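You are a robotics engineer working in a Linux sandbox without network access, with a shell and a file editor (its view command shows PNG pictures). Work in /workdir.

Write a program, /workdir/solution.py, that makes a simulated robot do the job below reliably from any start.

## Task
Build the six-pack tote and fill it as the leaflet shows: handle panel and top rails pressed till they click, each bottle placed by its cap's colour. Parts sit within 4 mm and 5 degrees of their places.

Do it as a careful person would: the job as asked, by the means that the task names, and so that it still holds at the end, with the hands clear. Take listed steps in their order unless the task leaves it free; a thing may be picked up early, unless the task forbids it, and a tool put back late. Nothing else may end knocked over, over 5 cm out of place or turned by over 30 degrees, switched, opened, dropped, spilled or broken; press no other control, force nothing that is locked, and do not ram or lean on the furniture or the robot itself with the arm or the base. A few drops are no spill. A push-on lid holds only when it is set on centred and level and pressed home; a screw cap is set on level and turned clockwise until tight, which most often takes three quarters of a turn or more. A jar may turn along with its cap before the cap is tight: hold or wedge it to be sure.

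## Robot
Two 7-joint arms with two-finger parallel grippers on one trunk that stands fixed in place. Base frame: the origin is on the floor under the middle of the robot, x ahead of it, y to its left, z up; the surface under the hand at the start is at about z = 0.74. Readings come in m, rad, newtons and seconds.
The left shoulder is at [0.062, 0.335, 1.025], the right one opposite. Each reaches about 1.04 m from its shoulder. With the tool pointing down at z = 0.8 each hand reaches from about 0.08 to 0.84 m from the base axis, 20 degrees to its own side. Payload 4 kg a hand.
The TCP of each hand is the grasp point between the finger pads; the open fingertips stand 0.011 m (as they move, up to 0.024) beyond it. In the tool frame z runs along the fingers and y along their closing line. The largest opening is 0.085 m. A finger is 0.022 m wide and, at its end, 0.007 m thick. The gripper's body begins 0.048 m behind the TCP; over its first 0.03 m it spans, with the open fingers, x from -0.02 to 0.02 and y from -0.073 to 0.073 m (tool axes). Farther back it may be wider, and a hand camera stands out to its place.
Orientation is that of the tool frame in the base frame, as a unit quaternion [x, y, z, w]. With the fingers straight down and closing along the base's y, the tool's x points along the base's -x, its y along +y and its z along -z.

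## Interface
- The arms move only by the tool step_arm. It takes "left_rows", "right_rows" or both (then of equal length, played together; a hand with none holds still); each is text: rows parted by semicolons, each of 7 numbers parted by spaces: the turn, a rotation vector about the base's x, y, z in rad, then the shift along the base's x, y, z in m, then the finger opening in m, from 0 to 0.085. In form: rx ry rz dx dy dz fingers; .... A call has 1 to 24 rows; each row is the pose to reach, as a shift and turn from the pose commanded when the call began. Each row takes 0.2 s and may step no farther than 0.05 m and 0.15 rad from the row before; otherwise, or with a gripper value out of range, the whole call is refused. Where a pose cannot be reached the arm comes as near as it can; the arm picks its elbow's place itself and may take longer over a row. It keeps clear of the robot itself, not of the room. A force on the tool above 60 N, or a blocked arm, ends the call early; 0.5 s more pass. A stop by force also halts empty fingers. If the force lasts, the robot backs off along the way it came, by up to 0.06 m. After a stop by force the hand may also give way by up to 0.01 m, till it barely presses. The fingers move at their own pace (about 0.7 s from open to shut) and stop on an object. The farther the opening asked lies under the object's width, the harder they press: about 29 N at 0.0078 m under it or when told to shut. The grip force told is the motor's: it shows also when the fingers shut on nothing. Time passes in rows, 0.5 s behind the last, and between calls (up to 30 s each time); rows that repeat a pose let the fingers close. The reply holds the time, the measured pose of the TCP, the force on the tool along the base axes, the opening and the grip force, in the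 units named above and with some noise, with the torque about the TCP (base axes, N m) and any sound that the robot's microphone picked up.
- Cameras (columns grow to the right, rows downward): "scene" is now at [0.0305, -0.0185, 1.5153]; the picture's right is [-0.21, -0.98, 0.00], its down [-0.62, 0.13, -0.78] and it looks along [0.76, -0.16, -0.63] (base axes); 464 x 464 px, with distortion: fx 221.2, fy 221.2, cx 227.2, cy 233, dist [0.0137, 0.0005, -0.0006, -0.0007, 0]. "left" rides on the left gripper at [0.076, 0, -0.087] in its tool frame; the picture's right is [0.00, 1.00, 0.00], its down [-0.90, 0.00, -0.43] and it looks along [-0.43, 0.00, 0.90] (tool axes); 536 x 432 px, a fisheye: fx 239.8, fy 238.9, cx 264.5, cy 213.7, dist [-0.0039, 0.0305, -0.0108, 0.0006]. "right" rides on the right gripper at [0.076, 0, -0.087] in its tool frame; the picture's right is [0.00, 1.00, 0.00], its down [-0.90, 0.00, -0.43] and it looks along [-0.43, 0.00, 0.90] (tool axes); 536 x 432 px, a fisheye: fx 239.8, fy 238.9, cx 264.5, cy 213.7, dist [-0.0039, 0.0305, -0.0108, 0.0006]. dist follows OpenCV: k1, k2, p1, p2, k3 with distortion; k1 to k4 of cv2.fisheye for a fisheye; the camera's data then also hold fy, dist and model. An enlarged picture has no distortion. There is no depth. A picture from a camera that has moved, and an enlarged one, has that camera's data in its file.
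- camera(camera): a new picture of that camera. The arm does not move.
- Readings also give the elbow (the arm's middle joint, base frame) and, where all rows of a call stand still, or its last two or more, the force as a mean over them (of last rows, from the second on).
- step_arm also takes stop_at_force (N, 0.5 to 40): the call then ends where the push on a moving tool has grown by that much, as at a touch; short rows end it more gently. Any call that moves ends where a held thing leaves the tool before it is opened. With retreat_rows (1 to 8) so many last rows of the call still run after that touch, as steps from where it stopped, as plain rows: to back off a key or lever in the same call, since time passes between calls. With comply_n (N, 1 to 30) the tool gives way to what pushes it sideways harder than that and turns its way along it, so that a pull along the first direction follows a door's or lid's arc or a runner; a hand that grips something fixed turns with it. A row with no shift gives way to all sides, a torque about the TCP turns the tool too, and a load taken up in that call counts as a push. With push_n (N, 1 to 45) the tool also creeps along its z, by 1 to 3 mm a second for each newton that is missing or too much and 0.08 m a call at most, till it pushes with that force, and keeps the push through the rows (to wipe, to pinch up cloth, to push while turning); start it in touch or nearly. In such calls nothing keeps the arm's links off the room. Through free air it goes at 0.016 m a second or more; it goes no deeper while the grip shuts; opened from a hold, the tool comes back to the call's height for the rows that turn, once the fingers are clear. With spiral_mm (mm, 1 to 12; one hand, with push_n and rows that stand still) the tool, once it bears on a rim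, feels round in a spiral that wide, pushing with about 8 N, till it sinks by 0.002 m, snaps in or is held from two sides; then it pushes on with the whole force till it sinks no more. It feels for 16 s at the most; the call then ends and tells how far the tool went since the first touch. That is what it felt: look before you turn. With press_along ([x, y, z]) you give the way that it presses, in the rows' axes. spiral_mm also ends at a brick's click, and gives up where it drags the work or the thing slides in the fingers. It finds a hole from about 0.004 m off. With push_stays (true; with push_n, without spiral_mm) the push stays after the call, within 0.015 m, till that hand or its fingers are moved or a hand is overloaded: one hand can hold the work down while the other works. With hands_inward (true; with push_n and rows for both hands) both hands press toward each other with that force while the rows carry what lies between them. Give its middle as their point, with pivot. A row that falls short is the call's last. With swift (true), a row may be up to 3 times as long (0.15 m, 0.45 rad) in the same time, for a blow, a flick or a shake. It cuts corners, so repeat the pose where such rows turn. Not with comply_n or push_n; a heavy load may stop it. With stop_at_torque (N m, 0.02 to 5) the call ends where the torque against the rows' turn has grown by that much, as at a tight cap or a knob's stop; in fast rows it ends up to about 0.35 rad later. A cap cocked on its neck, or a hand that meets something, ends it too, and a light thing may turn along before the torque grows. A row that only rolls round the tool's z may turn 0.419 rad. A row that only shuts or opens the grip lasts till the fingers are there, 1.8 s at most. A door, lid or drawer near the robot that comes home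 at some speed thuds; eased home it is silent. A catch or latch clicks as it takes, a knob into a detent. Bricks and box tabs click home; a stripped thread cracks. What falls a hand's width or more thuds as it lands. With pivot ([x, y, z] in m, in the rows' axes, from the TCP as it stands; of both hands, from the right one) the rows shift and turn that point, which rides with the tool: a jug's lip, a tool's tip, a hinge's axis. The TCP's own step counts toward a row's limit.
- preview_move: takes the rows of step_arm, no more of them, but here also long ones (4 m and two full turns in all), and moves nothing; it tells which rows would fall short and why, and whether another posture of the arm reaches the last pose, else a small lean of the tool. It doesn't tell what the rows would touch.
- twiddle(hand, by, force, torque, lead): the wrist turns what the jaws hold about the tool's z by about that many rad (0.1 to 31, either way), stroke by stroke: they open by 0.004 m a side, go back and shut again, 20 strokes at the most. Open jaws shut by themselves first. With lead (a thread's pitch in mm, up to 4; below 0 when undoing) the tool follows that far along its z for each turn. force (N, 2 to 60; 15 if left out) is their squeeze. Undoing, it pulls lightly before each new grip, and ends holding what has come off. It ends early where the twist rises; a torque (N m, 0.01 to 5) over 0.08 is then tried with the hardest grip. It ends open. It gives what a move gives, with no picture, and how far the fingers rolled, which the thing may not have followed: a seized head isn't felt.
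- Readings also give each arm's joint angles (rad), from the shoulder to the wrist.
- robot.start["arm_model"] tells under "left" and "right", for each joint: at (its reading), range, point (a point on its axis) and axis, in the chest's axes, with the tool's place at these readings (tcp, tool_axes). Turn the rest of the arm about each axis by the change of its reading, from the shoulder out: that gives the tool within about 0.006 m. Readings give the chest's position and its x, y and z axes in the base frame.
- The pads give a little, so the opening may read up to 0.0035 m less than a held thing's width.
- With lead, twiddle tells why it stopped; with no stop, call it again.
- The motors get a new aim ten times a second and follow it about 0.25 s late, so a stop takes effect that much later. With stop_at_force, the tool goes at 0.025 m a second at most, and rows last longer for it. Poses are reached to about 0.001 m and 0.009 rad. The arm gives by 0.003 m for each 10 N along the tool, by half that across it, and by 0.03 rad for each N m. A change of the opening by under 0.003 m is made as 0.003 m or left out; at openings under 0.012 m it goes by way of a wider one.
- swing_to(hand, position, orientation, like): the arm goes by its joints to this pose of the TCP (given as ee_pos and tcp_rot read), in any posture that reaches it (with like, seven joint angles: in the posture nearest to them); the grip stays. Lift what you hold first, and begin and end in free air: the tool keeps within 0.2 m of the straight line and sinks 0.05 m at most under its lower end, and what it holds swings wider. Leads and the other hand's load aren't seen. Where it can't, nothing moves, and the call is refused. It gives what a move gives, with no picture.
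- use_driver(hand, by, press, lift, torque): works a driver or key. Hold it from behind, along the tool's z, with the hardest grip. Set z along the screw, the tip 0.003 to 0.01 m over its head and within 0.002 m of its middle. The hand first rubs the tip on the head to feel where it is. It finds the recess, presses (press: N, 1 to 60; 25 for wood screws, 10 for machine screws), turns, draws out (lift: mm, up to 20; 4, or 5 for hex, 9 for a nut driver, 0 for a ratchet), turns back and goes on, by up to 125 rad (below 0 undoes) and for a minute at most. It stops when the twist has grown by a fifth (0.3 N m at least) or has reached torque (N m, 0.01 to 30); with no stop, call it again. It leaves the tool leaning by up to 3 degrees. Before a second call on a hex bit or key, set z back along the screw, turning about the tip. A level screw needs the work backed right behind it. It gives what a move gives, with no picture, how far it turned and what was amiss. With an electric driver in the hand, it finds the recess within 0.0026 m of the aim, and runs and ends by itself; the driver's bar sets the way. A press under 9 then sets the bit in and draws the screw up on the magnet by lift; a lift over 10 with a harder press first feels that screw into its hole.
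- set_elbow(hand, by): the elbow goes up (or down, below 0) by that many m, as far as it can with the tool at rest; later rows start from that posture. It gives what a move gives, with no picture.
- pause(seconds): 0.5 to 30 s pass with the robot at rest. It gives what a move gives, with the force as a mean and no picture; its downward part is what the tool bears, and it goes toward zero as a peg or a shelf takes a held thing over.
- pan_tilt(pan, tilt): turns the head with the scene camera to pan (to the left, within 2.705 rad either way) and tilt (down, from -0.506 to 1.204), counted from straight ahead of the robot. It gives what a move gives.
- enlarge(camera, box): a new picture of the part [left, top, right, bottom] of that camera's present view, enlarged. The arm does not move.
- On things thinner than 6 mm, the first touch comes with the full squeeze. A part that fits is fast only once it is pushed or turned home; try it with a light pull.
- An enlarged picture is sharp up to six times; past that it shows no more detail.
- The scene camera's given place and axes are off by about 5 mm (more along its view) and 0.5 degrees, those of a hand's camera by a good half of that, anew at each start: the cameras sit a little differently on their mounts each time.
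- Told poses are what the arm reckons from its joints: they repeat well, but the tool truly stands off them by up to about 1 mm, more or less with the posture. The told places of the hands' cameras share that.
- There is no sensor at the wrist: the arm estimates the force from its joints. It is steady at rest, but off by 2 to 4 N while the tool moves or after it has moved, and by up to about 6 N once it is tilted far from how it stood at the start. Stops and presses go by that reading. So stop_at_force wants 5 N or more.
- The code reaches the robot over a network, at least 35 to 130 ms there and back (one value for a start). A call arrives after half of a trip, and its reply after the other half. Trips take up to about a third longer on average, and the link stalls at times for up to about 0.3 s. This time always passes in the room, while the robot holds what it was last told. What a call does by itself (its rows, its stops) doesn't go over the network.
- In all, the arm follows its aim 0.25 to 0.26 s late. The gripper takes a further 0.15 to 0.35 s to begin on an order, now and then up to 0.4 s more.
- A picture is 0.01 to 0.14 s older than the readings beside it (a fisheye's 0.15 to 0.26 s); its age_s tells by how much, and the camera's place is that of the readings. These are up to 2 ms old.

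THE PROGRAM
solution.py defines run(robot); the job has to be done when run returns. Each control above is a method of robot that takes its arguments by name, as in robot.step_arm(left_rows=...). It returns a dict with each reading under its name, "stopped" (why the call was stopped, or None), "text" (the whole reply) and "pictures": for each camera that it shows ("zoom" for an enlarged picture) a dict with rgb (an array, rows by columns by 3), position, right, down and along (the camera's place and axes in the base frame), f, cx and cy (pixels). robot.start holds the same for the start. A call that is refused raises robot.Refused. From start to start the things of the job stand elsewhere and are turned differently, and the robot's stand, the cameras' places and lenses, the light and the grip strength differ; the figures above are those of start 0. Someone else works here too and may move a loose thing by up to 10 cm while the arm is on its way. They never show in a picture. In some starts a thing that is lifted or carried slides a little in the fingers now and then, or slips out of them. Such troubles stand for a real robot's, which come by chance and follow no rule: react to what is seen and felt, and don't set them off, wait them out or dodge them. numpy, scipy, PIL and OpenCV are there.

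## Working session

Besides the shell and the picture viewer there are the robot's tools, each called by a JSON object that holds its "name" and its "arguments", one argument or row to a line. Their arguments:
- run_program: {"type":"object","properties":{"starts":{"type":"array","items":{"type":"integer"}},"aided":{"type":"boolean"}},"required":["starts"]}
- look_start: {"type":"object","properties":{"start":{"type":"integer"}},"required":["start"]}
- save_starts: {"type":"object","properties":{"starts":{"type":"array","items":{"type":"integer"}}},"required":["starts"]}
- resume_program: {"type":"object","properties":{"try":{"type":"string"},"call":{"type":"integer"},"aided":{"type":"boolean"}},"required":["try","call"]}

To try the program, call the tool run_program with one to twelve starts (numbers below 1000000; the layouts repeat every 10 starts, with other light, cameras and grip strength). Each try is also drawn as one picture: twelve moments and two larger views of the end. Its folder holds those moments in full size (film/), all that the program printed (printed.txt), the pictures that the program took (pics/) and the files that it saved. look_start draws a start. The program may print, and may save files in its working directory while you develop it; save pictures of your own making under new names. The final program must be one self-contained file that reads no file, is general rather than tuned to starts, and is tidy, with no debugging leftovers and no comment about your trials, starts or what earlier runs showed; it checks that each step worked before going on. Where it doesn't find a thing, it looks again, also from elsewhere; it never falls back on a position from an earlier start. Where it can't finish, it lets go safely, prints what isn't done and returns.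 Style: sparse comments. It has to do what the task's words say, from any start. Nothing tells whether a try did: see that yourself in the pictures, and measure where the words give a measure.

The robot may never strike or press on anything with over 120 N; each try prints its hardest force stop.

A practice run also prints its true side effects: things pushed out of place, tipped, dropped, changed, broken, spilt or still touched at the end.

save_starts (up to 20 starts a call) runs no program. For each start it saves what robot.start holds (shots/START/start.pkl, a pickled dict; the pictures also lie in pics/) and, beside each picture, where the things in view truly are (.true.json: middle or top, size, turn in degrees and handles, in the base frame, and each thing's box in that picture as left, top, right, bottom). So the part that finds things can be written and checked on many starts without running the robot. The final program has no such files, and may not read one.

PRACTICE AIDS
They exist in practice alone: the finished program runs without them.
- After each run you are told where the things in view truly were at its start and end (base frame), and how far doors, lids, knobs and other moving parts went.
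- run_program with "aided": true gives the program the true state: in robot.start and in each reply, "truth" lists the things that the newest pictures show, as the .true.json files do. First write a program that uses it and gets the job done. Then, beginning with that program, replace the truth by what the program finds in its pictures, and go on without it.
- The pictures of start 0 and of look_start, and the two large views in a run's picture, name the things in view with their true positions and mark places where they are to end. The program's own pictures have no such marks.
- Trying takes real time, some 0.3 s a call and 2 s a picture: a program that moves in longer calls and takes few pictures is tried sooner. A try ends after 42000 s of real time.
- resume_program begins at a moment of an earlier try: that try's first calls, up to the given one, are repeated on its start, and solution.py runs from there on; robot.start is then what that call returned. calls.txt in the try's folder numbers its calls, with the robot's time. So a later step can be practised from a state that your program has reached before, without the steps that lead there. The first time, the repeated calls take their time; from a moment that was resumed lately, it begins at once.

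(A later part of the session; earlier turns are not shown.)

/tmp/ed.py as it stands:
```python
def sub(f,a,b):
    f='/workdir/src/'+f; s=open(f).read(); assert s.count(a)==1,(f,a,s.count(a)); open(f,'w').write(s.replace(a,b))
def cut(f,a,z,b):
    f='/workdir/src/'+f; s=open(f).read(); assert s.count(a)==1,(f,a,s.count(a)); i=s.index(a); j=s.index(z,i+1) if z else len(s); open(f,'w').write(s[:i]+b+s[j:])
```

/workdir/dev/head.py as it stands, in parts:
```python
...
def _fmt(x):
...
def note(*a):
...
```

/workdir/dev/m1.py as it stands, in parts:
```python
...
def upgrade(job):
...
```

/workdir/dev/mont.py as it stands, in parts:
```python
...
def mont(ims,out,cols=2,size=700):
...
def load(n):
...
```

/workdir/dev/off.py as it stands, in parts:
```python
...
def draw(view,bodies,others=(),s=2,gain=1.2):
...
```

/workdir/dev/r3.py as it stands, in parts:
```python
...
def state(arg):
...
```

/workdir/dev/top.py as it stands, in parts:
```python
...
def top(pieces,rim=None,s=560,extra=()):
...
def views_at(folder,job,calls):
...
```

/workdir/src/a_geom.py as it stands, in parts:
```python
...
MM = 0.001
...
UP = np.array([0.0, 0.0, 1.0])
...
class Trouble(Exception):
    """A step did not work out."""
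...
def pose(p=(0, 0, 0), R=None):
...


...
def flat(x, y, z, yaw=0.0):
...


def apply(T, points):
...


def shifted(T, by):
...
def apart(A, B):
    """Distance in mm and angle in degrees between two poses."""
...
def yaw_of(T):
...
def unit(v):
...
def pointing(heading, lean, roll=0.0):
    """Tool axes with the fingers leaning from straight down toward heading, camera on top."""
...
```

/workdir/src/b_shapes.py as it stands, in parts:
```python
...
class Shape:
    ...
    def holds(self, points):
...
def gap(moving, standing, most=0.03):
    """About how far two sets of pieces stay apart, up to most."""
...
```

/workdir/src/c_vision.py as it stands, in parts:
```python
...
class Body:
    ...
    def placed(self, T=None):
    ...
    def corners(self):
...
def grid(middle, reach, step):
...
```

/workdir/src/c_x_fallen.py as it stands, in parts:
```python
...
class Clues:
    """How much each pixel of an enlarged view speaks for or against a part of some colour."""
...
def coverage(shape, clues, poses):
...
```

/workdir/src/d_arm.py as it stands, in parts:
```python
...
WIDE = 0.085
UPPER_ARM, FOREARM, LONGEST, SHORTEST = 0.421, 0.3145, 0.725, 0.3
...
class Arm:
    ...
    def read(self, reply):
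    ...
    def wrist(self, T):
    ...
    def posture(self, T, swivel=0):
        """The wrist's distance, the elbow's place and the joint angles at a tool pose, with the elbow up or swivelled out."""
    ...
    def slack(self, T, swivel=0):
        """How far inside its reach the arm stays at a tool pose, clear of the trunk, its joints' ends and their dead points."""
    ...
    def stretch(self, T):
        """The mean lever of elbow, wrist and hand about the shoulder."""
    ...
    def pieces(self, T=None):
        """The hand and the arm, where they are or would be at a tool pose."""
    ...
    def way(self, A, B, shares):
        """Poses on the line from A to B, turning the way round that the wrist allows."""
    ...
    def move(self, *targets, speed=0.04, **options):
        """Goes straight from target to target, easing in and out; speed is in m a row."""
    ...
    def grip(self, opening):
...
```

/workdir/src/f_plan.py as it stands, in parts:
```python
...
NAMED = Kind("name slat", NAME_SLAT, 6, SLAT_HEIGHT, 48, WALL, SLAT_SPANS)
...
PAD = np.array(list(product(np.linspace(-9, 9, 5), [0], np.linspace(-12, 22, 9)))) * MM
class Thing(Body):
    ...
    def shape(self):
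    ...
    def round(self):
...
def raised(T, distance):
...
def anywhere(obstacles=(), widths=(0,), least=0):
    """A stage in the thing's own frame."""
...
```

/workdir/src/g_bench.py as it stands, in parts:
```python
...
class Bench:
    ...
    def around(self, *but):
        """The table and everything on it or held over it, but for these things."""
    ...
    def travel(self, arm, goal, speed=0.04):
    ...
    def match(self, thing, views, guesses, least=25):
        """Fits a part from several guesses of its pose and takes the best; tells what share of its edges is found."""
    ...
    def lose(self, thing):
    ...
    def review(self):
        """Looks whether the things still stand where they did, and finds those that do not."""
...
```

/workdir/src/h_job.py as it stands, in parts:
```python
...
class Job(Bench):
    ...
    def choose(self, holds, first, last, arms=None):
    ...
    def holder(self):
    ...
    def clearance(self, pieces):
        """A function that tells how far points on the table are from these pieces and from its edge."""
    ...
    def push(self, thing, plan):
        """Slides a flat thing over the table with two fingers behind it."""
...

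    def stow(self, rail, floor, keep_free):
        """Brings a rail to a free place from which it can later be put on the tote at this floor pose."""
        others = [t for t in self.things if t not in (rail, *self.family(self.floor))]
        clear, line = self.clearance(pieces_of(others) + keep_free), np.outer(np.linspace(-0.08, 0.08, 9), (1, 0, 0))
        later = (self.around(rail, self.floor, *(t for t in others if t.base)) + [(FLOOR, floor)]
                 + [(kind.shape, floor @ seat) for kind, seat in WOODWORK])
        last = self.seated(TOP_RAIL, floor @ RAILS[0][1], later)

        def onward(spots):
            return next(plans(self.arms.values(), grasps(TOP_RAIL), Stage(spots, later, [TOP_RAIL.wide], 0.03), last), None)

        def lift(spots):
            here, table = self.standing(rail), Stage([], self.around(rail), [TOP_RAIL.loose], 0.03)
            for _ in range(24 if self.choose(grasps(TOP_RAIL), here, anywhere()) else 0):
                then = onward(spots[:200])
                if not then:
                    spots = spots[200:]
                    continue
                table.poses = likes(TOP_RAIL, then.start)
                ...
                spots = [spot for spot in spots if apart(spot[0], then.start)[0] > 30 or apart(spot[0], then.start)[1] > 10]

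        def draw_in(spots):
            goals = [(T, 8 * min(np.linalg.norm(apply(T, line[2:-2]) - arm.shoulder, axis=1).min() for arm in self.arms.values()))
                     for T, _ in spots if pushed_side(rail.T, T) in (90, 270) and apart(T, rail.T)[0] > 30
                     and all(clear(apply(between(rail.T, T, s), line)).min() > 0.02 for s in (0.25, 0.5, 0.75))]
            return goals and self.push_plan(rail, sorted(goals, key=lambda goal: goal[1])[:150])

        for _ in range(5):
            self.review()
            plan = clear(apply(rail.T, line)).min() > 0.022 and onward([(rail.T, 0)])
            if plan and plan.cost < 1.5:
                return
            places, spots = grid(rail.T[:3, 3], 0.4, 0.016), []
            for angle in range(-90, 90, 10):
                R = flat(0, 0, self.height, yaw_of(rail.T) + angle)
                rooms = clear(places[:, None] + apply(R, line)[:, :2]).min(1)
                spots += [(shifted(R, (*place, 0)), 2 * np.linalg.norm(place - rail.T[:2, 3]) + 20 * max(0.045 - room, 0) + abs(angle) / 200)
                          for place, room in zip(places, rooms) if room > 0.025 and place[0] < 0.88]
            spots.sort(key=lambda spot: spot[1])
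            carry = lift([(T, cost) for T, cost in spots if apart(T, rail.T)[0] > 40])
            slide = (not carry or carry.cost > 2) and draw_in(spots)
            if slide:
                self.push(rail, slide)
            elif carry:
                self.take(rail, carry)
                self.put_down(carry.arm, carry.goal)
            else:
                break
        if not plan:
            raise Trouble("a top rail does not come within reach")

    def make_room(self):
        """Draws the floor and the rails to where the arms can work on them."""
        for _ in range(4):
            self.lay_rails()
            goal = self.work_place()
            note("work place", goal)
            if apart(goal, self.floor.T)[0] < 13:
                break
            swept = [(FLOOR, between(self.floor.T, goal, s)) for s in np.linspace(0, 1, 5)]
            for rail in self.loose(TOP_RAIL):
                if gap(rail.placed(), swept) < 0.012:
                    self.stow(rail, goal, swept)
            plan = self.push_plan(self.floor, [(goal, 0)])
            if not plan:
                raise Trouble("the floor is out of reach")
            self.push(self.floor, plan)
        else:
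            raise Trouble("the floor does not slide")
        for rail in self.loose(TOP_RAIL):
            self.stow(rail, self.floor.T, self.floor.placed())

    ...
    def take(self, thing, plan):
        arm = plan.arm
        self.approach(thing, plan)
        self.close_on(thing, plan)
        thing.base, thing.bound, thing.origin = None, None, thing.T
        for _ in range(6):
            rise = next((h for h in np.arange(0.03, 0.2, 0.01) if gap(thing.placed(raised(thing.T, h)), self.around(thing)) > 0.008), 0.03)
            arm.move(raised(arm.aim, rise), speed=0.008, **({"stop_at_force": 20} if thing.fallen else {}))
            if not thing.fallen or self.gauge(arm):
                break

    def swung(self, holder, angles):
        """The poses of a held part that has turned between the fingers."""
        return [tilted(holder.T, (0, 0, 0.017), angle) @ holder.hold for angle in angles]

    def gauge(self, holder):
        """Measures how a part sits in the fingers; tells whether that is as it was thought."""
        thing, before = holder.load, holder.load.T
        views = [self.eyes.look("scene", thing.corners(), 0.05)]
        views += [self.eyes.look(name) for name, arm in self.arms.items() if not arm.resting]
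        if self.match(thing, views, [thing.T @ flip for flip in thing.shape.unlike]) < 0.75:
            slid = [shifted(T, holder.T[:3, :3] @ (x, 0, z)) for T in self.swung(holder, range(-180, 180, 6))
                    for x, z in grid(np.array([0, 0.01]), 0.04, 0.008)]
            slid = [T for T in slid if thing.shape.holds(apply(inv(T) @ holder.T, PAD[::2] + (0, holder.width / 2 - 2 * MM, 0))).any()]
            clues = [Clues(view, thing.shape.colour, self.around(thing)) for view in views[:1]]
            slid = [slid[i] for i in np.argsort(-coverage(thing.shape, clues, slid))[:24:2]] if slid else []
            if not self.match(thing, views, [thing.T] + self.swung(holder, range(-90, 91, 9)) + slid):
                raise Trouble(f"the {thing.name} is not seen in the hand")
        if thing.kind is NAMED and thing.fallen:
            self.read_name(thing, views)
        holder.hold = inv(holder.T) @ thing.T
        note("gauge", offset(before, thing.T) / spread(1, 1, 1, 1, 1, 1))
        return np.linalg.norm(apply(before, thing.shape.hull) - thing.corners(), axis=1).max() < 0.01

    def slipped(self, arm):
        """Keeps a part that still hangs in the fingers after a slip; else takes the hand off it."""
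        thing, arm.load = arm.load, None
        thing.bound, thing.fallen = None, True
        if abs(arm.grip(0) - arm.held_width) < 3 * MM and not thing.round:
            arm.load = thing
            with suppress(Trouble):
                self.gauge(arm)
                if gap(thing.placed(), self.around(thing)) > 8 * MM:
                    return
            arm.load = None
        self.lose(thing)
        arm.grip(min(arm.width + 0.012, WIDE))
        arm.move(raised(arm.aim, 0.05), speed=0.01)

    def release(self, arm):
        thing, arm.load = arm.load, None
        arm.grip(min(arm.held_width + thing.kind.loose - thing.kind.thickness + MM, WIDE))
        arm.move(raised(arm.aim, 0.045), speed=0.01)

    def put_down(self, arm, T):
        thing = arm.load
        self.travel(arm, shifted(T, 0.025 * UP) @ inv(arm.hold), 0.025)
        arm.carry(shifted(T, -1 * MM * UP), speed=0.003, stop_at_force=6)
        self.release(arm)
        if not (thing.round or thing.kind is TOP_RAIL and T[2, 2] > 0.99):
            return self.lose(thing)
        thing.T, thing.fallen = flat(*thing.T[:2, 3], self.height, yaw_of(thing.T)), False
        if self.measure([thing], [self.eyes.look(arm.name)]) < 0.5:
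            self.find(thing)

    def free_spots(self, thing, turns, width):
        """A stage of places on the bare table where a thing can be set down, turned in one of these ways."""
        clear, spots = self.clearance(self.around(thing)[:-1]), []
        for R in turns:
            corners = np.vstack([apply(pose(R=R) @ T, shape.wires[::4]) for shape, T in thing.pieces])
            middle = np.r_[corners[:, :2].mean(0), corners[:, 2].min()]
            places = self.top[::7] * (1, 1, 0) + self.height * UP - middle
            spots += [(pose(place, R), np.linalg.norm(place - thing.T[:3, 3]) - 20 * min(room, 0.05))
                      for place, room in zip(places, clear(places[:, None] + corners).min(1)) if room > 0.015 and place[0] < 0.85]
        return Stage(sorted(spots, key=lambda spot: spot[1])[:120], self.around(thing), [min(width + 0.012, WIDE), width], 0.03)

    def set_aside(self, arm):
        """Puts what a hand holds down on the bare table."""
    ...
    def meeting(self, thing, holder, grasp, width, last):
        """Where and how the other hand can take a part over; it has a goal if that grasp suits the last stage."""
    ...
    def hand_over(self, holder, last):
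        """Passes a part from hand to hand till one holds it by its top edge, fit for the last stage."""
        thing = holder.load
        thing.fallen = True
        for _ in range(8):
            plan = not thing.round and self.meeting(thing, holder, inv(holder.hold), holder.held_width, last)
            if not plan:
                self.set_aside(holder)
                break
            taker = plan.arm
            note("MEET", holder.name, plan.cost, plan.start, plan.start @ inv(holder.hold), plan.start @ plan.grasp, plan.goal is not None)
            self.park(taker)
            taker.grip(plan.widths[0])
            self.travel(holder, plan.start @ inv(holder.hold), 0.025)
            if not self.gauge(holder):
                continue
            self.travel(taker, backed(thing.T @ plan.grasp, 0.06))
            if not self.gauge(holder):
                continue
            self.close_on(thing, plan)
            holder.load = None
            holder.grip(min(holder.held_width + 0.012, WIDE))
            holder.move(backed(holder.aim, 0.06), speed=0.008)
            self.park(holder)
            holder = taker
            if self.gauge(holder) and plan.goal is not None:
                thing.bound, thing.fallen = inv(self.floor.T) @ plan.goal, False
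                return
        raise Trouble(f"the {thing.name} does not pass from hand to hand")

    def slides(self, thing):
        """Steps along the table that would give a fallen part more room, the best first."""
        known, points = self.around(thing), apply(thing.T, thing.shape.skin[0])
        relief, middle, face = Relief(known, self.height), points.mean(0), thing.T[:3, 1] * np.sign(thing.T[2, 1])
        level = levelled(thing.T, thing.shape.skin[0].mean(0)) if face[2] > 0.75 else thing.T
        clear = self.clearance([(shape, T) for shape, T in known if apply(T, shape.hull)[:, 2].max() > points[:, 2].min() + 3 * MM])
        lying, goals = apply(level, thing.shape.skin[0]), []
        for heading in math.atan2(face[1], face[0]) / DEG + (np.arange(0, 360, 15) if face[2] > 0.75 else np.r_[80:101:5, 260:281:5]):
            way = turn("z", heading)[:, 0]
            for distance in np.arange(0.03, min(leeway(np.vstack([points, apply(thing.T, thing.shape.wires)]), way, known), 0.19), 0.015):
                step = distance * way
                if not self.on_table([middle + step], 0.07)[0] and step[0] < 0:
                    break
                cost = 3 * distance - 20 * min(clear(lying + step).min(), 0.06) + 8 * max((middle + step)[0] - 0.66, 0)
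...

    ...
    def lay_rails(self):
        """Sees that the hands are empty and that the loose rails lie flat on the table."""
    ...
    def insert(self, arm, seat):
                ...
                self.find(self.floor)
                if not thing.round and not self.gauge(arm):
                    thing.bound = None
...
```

```bash
cd /workdir; python3 - <<'E'
exec(open('/tmp/ed.py').read())
sub('h_job.py','''    def stow(self, rail, floor, keep_free):
        """Brings a rail to a free place from which it can later be put on the tote at this floor pose."""
        others =''','''    def stow(self, rail, floor, keep_free):
        """Brings a rail to a free place from which it can later be put on the tote at this floor pose."""
        for dearest in 4 * [1.5] + 2 * [np.inf]:
            self.lay_rails()
            if self.rail_ready(rail, floor, keep_free, dearest):
                return
        raise Trouble("a top rail does not come within reach")

    def rail_ready(self, rail, floor, keep_free, dearest):
        """Tells whether a rail lies well enough; if not, moves it one step on."""
        others =''')
cut('h_job.py','''        for _ in range(5):
            self.review()
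            plan = clear''','    def make_room','''        plan = clear(apply(rail.T, line)).min() > 0.022 and onward([(rail.T, 0)])
        if plan and plan.cost < dearest:
            return True
        places, spots = grid(rail.T[:3, 3], 0.4, 0.016), []
        for angle in range(-90, 90, 10):
            R = flat(0, 0, self.height, yaw_of(rail.T) + angle)
            rooms = clear(places[:, None] + apply(R, line)[:, :2]).min(1)
            spots += [(shifted(R, (*place, 0)), 2 * np.linalg.norm(place - rail.T[:2, 3]) + 20 * max(0.045 - room, 0) + abs(angle) / 200)
                      for place, room in zip(places, rooms) if room > 0.025 and place[0] < 0.88]
        spots.sort(key=lambda spot: spot[1])
        carry = lift([(T, cost) for T, cost in spots if apart(T, rail.T)[0] > 40])
        slide = (not carry or carry.cost > 2) and draw_in(spots)
        if slide:
            self.push(rail, slide)
        elif carry:
            self.take(rail, carry)
            self.put_down(carry.arm, carry.goal)
        elif not plan:
            raise Trouble("no hand gets at a top rail")
        return not (slide or carry)

''')
sub('h_job.py','''        thing.base, thing.bound, thing.origin = None, None, thing.T
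        for _ in range(6):
            rise = next((h for h in np.arange(0.03, 0.2, 0.01) if gap(thing.placed(raised(thing.T, h)), self.around(thing)) > 0.008), 0.03)
''','''        thing.base, thing.bound, thing.origin = None, None, thing.T
        if thing.round:
            self.draw_near(arm)
        for _ in range(6):
            rise = next((h for h in np.arange(0.03, 0.2, 0.005) if gap(thing.placed(raised(thing.T, h)), self.around(thing)) > 0.013), 0.03)
''')
sub('h_job.py','''    def swung(self, holder, angles):''','''    def draw_near(self, arm):
        """Brings a far bottle in just over the table, as the shoulder hardly lifts it at full stretch."""
        start = T = raised(arm.aim, 6 * MM)
        step, others = 5 * MM * unit((arm.shoulder - T[:3, 3]) * (1, 1, 0)), self.around(arm.load)[:-1]
        while arm.stretch(T) > 0.62 and gap(arm.pieces(T) + arm.load.placed(T @ arm.hold), others) > 0.015:
            T = shifted(T, step)
        if T is not start:
            arm.move(start, T, speed=0.003)
            note("near", (T - start)[:3, 3] / MM, apart(arm.T, T))

    def swung(self, holder, angles):''')
cut('h_job.py','    def slipped(self, arm):','    def release','''    def slipped(self, arm):
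        """Keeps a part that still hangs in the fingers after a slip; else takes the hand off it."""
        thing, arm.load = arm.load, None
        thing.bound, thing.fallen = None, True
        if abs(arm.grip(0) - arm.held_width) < (7 if thing.round else 3) * MM:
            arm.load, arm.held_width = thing, arm.width
            if thing.round:
                arm.hold = arm.hold @ pose(-0.015 * UP)
                thing.T = arm.T @ arm.hold
            with suppress(Trouble):
                self.gauge(arm)
                if gap(thing.placed(), self.around(thing)) > 8 * MM:
                    return
            if thing.round:
                return
            arm.load = None
        self.lose(thing)
        arm.grip(min(arm.width + 0.012, WIDE))
        arm.move(raised(arm.aim, 0.05), speed=0.01)

''')
sub('h_job.py','''        self.travel(arm, shifted(T, 0.025 * UP) @ inv(arm.hold), 0.025)
        arm.carry(shifted(T, -1 * MM * UP), speed=0.003, stop_at_force=6)
''','''        if max(apart(raised(T, (thing.T - T)[2, 3]), thing.T)) > 2.5:
            self.travel(arm, raised(T, 0.03 if thing.round else 0.025) @ inv(arm.hold), 0.025)
        arm.carry(raised(T, -0.015 if thing.round else -MM), speed=0.003, stop_at_force=6)
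''')
sub('h_job.py','''            places = self.top[::7] * (1, 1, 0) + self.height * UP - middle
            spots += [(pose(place, R), np.linalg.norm(place - thing.T[:3, 3]) - 20 * min(room, 0.05))
''','''            places = np.vstack([self.top[::7], thing.T[:3, 3] + middle]) * (1, 1, 0) + self.height * UP - middle
            spots += [(pose(place, R), (20 if thing.round else 1) * np.linalg.norm((place - thing.T[:3, 3])[:2]) - 20 * min(room, 0.05))
''')
sub('h_job.py','''        thing.fallen = True
        for _ in range(8):
            plan = not thing.round and self.meeting(''','''        thing.fallen = True
        if thing.round:
            return self.go_on(holder, last)
        for _ in range(8):
            plan = self.meeting(''')
sub('h_job.py','''    def slides(self, thing):''','''    def go_on(self, arm, last):
        """Goes on with a bottle that has slid in the fingers if it is close to the tote; else sets it down to take it afresh."""
        bottle = arm.load
        close = self.clearance(self.floor.placed())(bottle.T[:3, 3]) < 0.04 and bottle.T[2, 3] > self.floor.T[2, 3] - 5 * MM
        plan = close and self.choose([(inv(arm.hold), 0)], anywhere(), last, [arm])
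        if not plan:
            self.set_aside(arm)
            raise Trouble(f"the {bottle.name} keeps sliding")
        bottle.bound, bottle.fallen = inv(self.floor.T) @ plan.goal, False

    def slides(self, thing):''')
sub('h_job.py','if not thing.round and not self.gauge(arm):','if not self.gauge(arm):')
E
cat > /tmp/g.py <<'E'
exec(open('/workdir/dev/r3.py').read())
ims=[]
for arg,a,b in (('024_start79:e3',972,979),('024_start77:e6',916,923)):
    F,job,call,r=state(arg); upgrade(job)
    pics=[i+1 for i in range(a,b) if r.all[i][2]['pictures']][:3]
    vs=views_at(F,job,pics); print([v.camera for v in vs])
    for use in (vs,[v for v in vs if v.camera!='left']):
        F,job,call,r=state(arg); upgrade(job); arm=job.holder
        it=iter(use); job.eyes.look=lambda c,*a,**k:next(v for v in vs if v.camera==c)
        if len(use)==2: job.arms['left'].aim=job.arms['left'].rest
        t0=time.time(); arm.hold=arm.hold@pose(-.015*UP); arm.load.T=arm.T@arm.hold
        try: print(job.gauge(arm),time.time()-t0)
        except Trouble as e: print(e)
        ims+=[draw(v,[arm.load],job.around(arm.load),1,1.2/v.white.mean()) for v in vs]
mont(ims,'/tmp/m.png',6,320)
E
python3 /tmp/g.py
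```

```text
['scene', 'left', 'right']
 979    0 match blue-capped bottle 0.39 104 [-6. -8.] 0 [676.0 -205.3 987.0|-0.15 1.76 -0.93]
 979    0 match blue-capped bottle 0.50 174 [8. 6. 6. 4. 3.] 14 [693.4 -238.2 984.9|-20.99 -10.80 1.11]
the blue-capped bottle is not seen in the hand
 979    0 match blue-capped bottle 0.39 104 [-6. -8.] 0 [676.0 -205.3 987.0|-0.15 1.76 -0.93]
 979    0 match blue-capped bottle 0.50 174 [8. 6. 6. 4. 3.] 14 [693.4 -238.2 984.9|-20.99 -10.80 1.11]
the blue-capped bottle is not seen in the hand
['scene', 'left', 'right']
 923    0 match blue-capped bottle 0.38 104 [ -7. -12.] 0 [652.0 -212.1 987.4|0.12 -0.04 -50.19]
 923    0 match blue-capped bottle 0.79 192 [65.  8.  6.  5.  4.] 13 [661.0 -243.1 980.1|-7.96 -19.62 -49.37]
 923    0 gauge [ 65.64 -27.73   1.4   -7.86 -18.96  -0.48]Traceback (most recent call last):
  File "/tmp/g.py", line 12, in <module>
    try: print(job.gauge(arm),time.time()-t0)
               ~~~~~~~~~^^^^^
  File "/workdir/src/h_job.py", line 285, in gauge
    return np.linalg.norm(apply(before, thing.shape.hull) - thing.corners(), axis=1).max() < 0.01
                          ~~~~~~~~~~~~~~~~~~~~~~~~~~~~~~~~^~~~~~~~~~~~~~~~~
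ValueError: operands could not be broadcast together with shapes (72,3) (168,3) 
```

View /tmp/m.png

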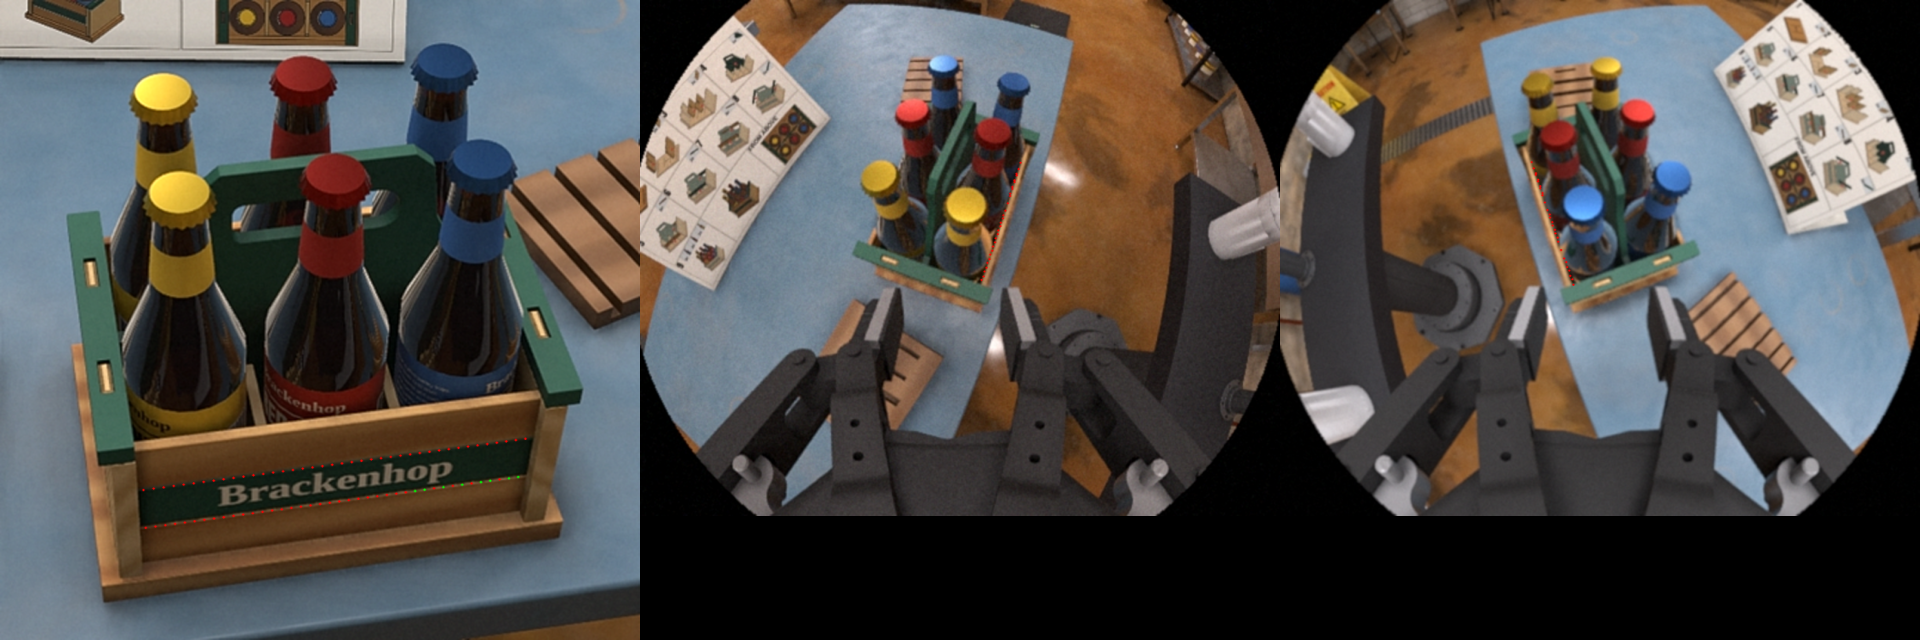

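```bash
cd /workdir; python3 - <<'E'
exec(open('/tmp/ed.py').read())
sub('h_job.py','np.linalg.norm(apply(before, thing.shape.hull) - thing.corners(), axis=1).max() < 0.01','np.linalg.norm(apply(before - thing.T, thing.shape.hull), axis=1).max() < 0.01')
E
sed -i 's/for use in (vs,\[v for v in vs if v.camera!=.left.\]):/for use in (vs,):/; s/,6,320)/,3,500)/' /tmp/g.py; sed -i 's/        except Trouble as e: print(e)/        except Trouble as e: print(e); arm.load.T=max(FITS[-14:],key=lambda f:f["support"][0][0])["bodies"][0].T@pose((0,0,-.114))/' /tmp/g.py; python3 /tmp/g.py
```

```text
['scene', 'left', 'right']
 979    0 match blue-capped bottle 0.39 104 [-6. -8.] 0 [676.0 -205.3 987.0|-0.15 1.76 -0.93]
 979    0 match blue-capped bottle 0.50 174 [8. 6. 6. 4. 3.] 14 [693.4 -238.2 984.9|-20.99 -10.80 1.11]
the blue-capped bottle is not seen in the hand
['scene', 'left', 'right']
 923    0 match blue-capped bottle 0.38 104 [ -7. -12.] 0 [652.0 -212.1 987.4|0.12 -0.04 -50.19]
 923    0 match blue-capped bottle 0.79 192 [65.  8.  6.  5.  4.] 13 [661.0 -243.1 980.1|-7.96 -19.62 -49.37]
 923    0 gauge [ 65.64 -27.73   1.4   -7.86 -18.96  -0.48]
False 4.659985542297363
```

View /tmp/m.png

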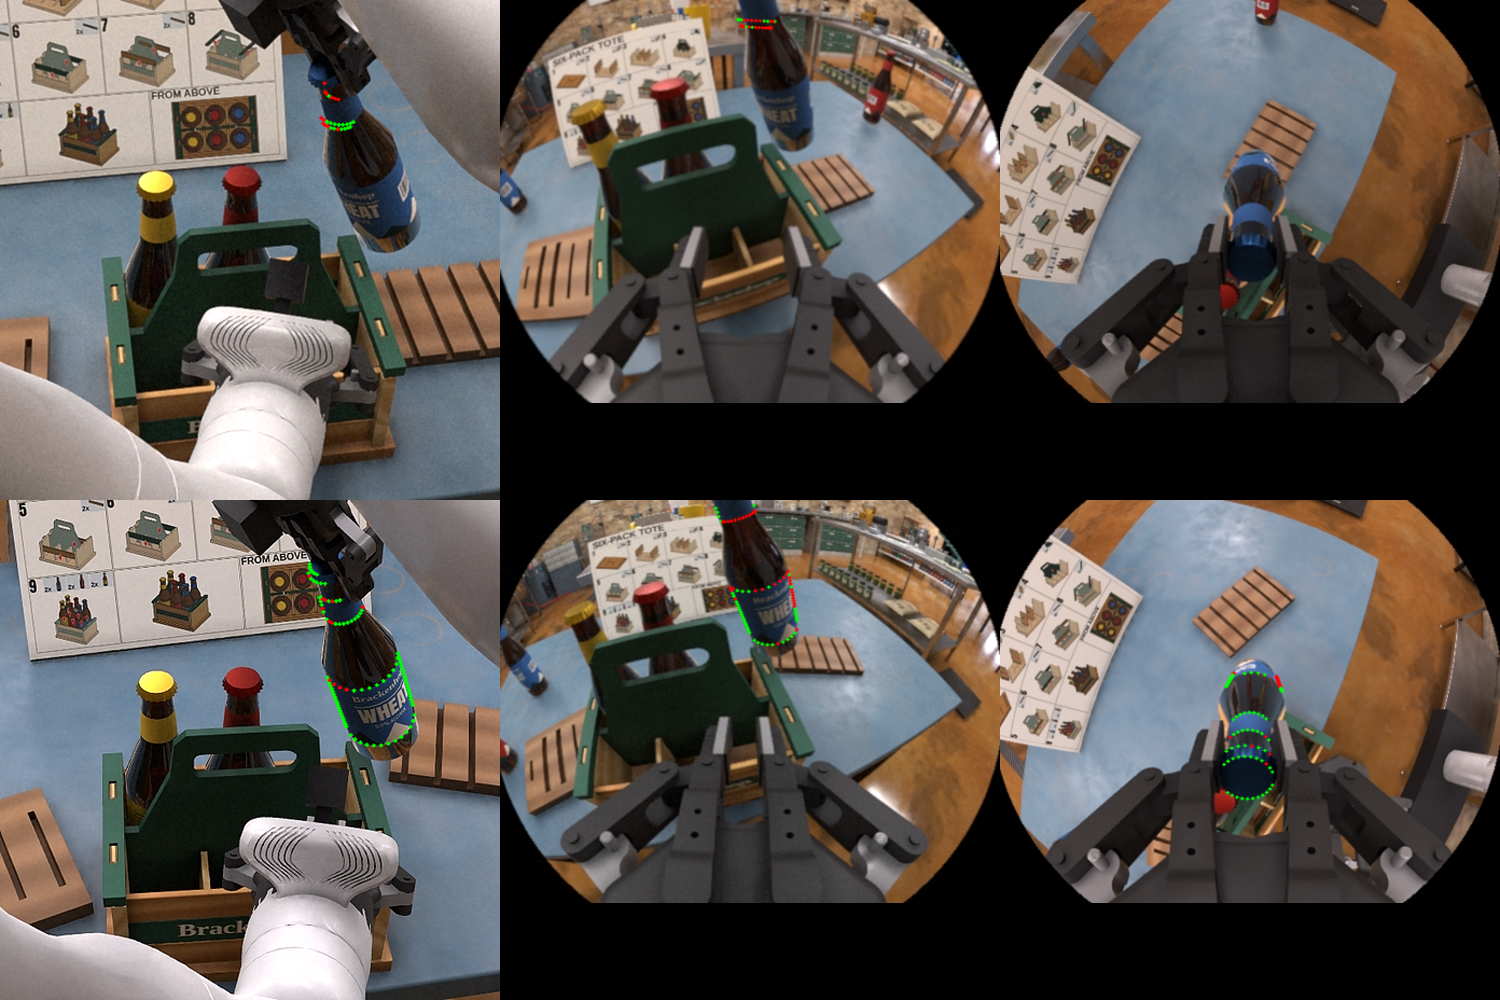

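```bash
cd /workdir; python3 - <<'E'
exec(open('/tmp/ed.py').read())
cut('h_job.py','''            slid = [shifted(T, holder.T[:3, :3] @ (x, 0, z)) for T''','''        if thing.kind is NAMED and thing.fallen''','''            if not self.match(thing, views, [thing.T] + self.slid(holder, views[0])):
                raise Trouble(f"the {thing.name} is not seen in the hand")
''')
sub('h_job.py','''    def gauge(self, holder):''','''    def slid(self, holder, view):
        """Guesses of how a held part sits after it has slid and turned between the fingers."""
        thing = holder.load
        if thing.round:
            return [T @ pose(by * UP) for T in self.swung(holder, range(-44, 45, 4)) for by in (-0.014, -0.005, 0.005, 0.014)]
        poses = [shifted(T, holder.T[:3, :3] @ (x, 0, z)) for T in self.swung(holder, range(-180, 180, 6))
                 for x, z in grid(np.array([0, 0.01]), 0.04, 0.008)]
        poses = [T for T in poses if thing.shape.holds(apply(inv(T) @ holder.T, PAD[::2] + (0, holder.width / 2 - 2 * MM, 0))).any()]
        order = np.argsort(-coverage(thing.shape, [Clues(view, thing.shape.colour, self.around(thing))], poses)) if poses else []
        return self.swung(holder, range(-90, 91, 9)) + [poses[i] for i in order[:24:2]]

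    def gauge(self, holder):''')
E
sed -i 's/for use in (vs,):/for use in (vs,vs[::2]):/; s/,3,500)/,6,300)/' /tmp/g.py;  python3 /tmp/g.py
```

```text
['scene', 'left', 'right']
 979    0 match blue-capped bottle 0.39 104 [-6. -8.] 0 [676.0 -205.3 987.0|-0.15 1.76 -0.93]
 979    0 match blue-capped bottle 0.67 201 [46. 44. 25. 24. 23.] 65 [689.9 -241.0 974.7|-22.37 -9.13 0.52]
 979    0 gauge [ 32.09 -76.72   0.14 -21.73  -9.49  -0.44]
False 10.32164454460144
 979    0 match blue-capped bottle 0.39 104 [-6. -8.] 0 [676.0 -205.3 987.0|-0.15 1.76 -0.93]
 979    0 match blue-capped bottle 0.67 201 [46. 44. 25. 24. 23.] 65 [689.9 -241.0 974.7|-22.37 -9.13 0.52]
 979    0 gauge [ 32.09 -76.72   0.14 -21.73  -9.49  -0.44]
False 10.828879117965698
['scene', 'left', 'right']
 923    0 match blue-capped bottle 0.38 104 [ -7. -12.] 0 [652.0 -212.1 987.4|0.12 -0.04 -50.19]
 923    0 match blue-capped bottle 0.79 194 [66. 66. 66. 65. 65.] 61 [661.0 -243.1 980.0|-7.97 -19.63 -49.31]
 923    0 gauge [ 65.71 -27.67   1.34  -7.86 -18.97  -0.43]
False 10.543045282363892
 923    0 match blue-capped bottle 0.38 104 [ -7. -12.] 0 [652.0 -212.1 987.4|0.12 -0.04 -50.19]
 923    0 match blue-capped bottle 0.79 194 [66. 66. 66. 65. 65.] 61 [661.0 -243.1 980.0|-7.97 -19.63 -49.31]
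 923    0 gauge [ 65.71 -27.67   1.34  -7.86 -18.97  -0.43]
False 10.840828895568848
```

```bash
cd /workdir; cat >> dev/m1.py <<'E'
_upgrade = upgrade
def upgrade(job):
    _upgrade(job)
    for a in job.arms.values(): a.rest = pose((0.47, 0.77 * a.side, 1.12), pointing(42 * a.side, 18))
E
cat > /tmp/q.py <<'E'
exec(open('/workdir/dev/r3.py').read())
F,job,call,r=state('024_start33:17'); upgrade(job)
for h,a in job.arms.items(): a.T=a.aim=a.rest; a.elbow=a.posture(a.T)[1]
def terms(self,T,swivel=0):
    distance, elbow, (_, lift, _, _, roll, bend, spin) = self.posture(T, swivel)
    x, y, _ = self.wrist(T) * (1, self.side, 1)
    return np.round([LONGEST-distance,distance-SHORTEST,.15*(2.4-abs(roll)),.15*(bend-.3),.15*(1.95-bend),.15*(2.85-abs(spin)),.15*(2*lift-.16),max(x - 0.18 + 0.2 * min(y + 0.1, 0), y - 0.25)],3)
for h,p,ln in (('left',(.5797,-.1493,.996),50),('left',(.58,-.219,.997),60),('right',(.5738,-.1357,.997),60)):
    arm=job.arms[h]; T=pose(p,pointing(0,ln)); arm.opening=arm.width=.043
    for S in arm.way(T,arm.rest,np.linspace(0,1,11)): print(_fmt(S),terms(arm,S),round(arm.slack(S),3),round(arm.slack(S,40),3))
E
python3 /tmp/q.py; grep -c "swing" runs/024_start33/calls.txt runs/024_start61/calls.txt
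```

```text
[579.7 -149.3 996.0|180.00 -50.00 0.00] [0.14 0.29 0.2  0.09 0.16 0.18 0.2  0.15] 0.087 0.091
[568.7 -57.4 1008.4|180.00 -46.80 4.20] [0.19 0.23 0.21 0.08 0.17 0.18 0.15 0.16] 0.081 0.088
[557.8 34.6 1020.8|180.00 -43.60 8.40] [0.23 0.19 0.22 0.08 0.17 0.18 0.1  0.17] 0.076 0.089
[546.8 126.5 1033.2|180.00 -40.40 12.60] [0.27 0.16 0.23 0.07 0.18 0.2  0.06 0.17] 0.059 0.094
[535.8 218.4 1045.6|180.00 -37.20 16.80] [0.29 0.13 0.25 0.07 0.18 0.24 0.02 0.18] 0.023 0.102
[524.9 310.4 1058.0|180.00 -34.00 21.00] [ 0.3   0.13  0.28  0.06  0.18  0.28 -0.    0.18] -0.003 0.111
[513.9 402.3 1070.4|180.00 -30.80 25.20] [ 0.28  0.14  0.31  0.07  0.18  0.33 -0.01  0.19] -0.013 0.12
[502.9 494.2 1082.8|180.00 -27.60 29.40] [ 0.26  0.17  0.34  0.08  0.17  0.38 -0.    0.2 ] -0.004 0.118
[491.9 586.1 1095.2|180.00 -24.40 33.60] [0.21 0.21 0.35 0.1  0.15 0.41 0.02 0.27] 0.022 0.117
[481.0 678.1 1107.6|180.00 -21.20 37.80] [0.16 0.27 0.36 0.12 0.13 0.42 0.06 0.36] 0.061 0.103
[470.0 770.0 1120.0|180.00 -18.00 42.00] [0.09 0.34 0.35 0.15 0.1  0.41 0.12 0.46] 0.09 0.08
[580.0 -219.0 997.0|180.00 -60.00 0.00] [0.1  0.32 0.18 0.1  0.14 0.16 0.24 0.11] 0.103 0.079
[569.0 -120.1 1009.3|180.00 -55.80 4.20] [0.16 0.26 0.18 0.1  0.15 0.15 0.18 0.13] 0.098 0.073
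[558.0 -21.2 1021.6|180.00 -51.60 8.40] [0.22 0.21 0.19 0.09 0.16 0.15 0.13 0.14] 0.09 0.073
[547.0 77.7 1033.9|180.00 -47.40 12.60] [0.26 0.16 0.2  0.08 0.17 0.16 0.08 0.14] 0.081 0.078
[536.0 176.6 1046.2|180.00 -43.20 16.80] [0.3  0.13 0.22 0.07 0.18 0.19 0.04 0.15] 0.036 0.087
[525.0 275.5 1058.5|180.00 -39.00 21.00] [ 0.31  0.12  0.25  0.06  0.18  0.24 -0.    0.16] -0.001 0.101
[514.0 374.4 1070.8|180.00 -34.80 25.20] [ 0.3   0.12  0.29  0.06  0.19  0.3  -0.02  0.17] -0.02 0.115
[503.0 473.3 1083.1|180.00 -30.60 29.40] [ 0.28  0.15  0.33  0.07  0.18  0.36 -0.01  0.19] -0.015 0.117
[492.0 572.2 1095.4|180.00 -26.40 33.60] [0.23 0.2  0.35 0.09 0.16 0.41 0.01 0.25] 0.011 0.119
[481.0 671.1 1107.7|180.00 -22.20 37.80] [0.17 0.26 0.36 0.12 0.13 0.42 0.06 0.35] 0.055 0.106
[470.0 770.0 1120.0|180.00 -18.00 42.00] [0.09 0.34 0.35 0.15 0.1  0.41 0.12 0.46] 0.09 0.08
[573.8 -135.7 997.0|180.00 -60.00 0.00] [0.38 0.04 0.05 0.06 0.19 0.04 0.09 0.13] 0.041 0.043
[563.4 -199.1 1009.3|180.00 -55.80 -4.20] [0.39 0.04 0.07 0.04 0.21 0.07 0.05 0.13] 0.035 0.035
[553.0 -262.6 1021.6|180.00 -51.60 -8.40] [0.39 0.04 0.1  0.02 0.23 0.12 0.02 0.13] 0.018 0.036
[542.7 -326.0 1033.9|180.00 -47.40 -12.60] [ 0.38  0.05  0.17  0.01  0.24  0.19 -0.    0.14] -0.004 0.047
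[532.3 -389.4 1046.2|180.00 -43.20 -16.80] [ 0.36  0.07  0.25  0.01  0.24  0.29 -0.02  0.15] -0.016 0.068
[521.9 -452.9 1058.5|180.00 -39.00 -21.00] [ 0.33  0.1   0.32  0.02  0.23  0.36 -0.02  0.16] -0.017 0.091
[511.5 -516.3 1070.8|180.00 -34.80 -25.20] [ 0.29  0.13  0.34  0.04  0.21  0.4  -0.01  0.19] -0.007 0.095
[501.1 -579.7 1083.1|180.00 -30.60 -29.40] [0.25 0.18 0.36 0.07 0.18 0.42 0.01 0.25] 0.012 0.105
[490.8 -643.1 1095.4|180.00 -26.40 -33.60] [0.2  0.23 0.36 0.09 0.16 0.42 0.04 0.32] 0.039 0.121
[480.4 -706.6 1107.7|180.00 -22.20 -37.80] [0.14 0.28 0.35 0.12 0.13 0.41 0.07 0.39] 0.073 0.105
[470.0 -770.0 1120.0|180.00 -18.00 -42.00] [0.09 0.34 0.36 0.15 0.1  0.41 0.12 0.46] 0.087 0.079
runs/024_start33/calls.txt:25
runs/024_start61/calls.txt:7
```

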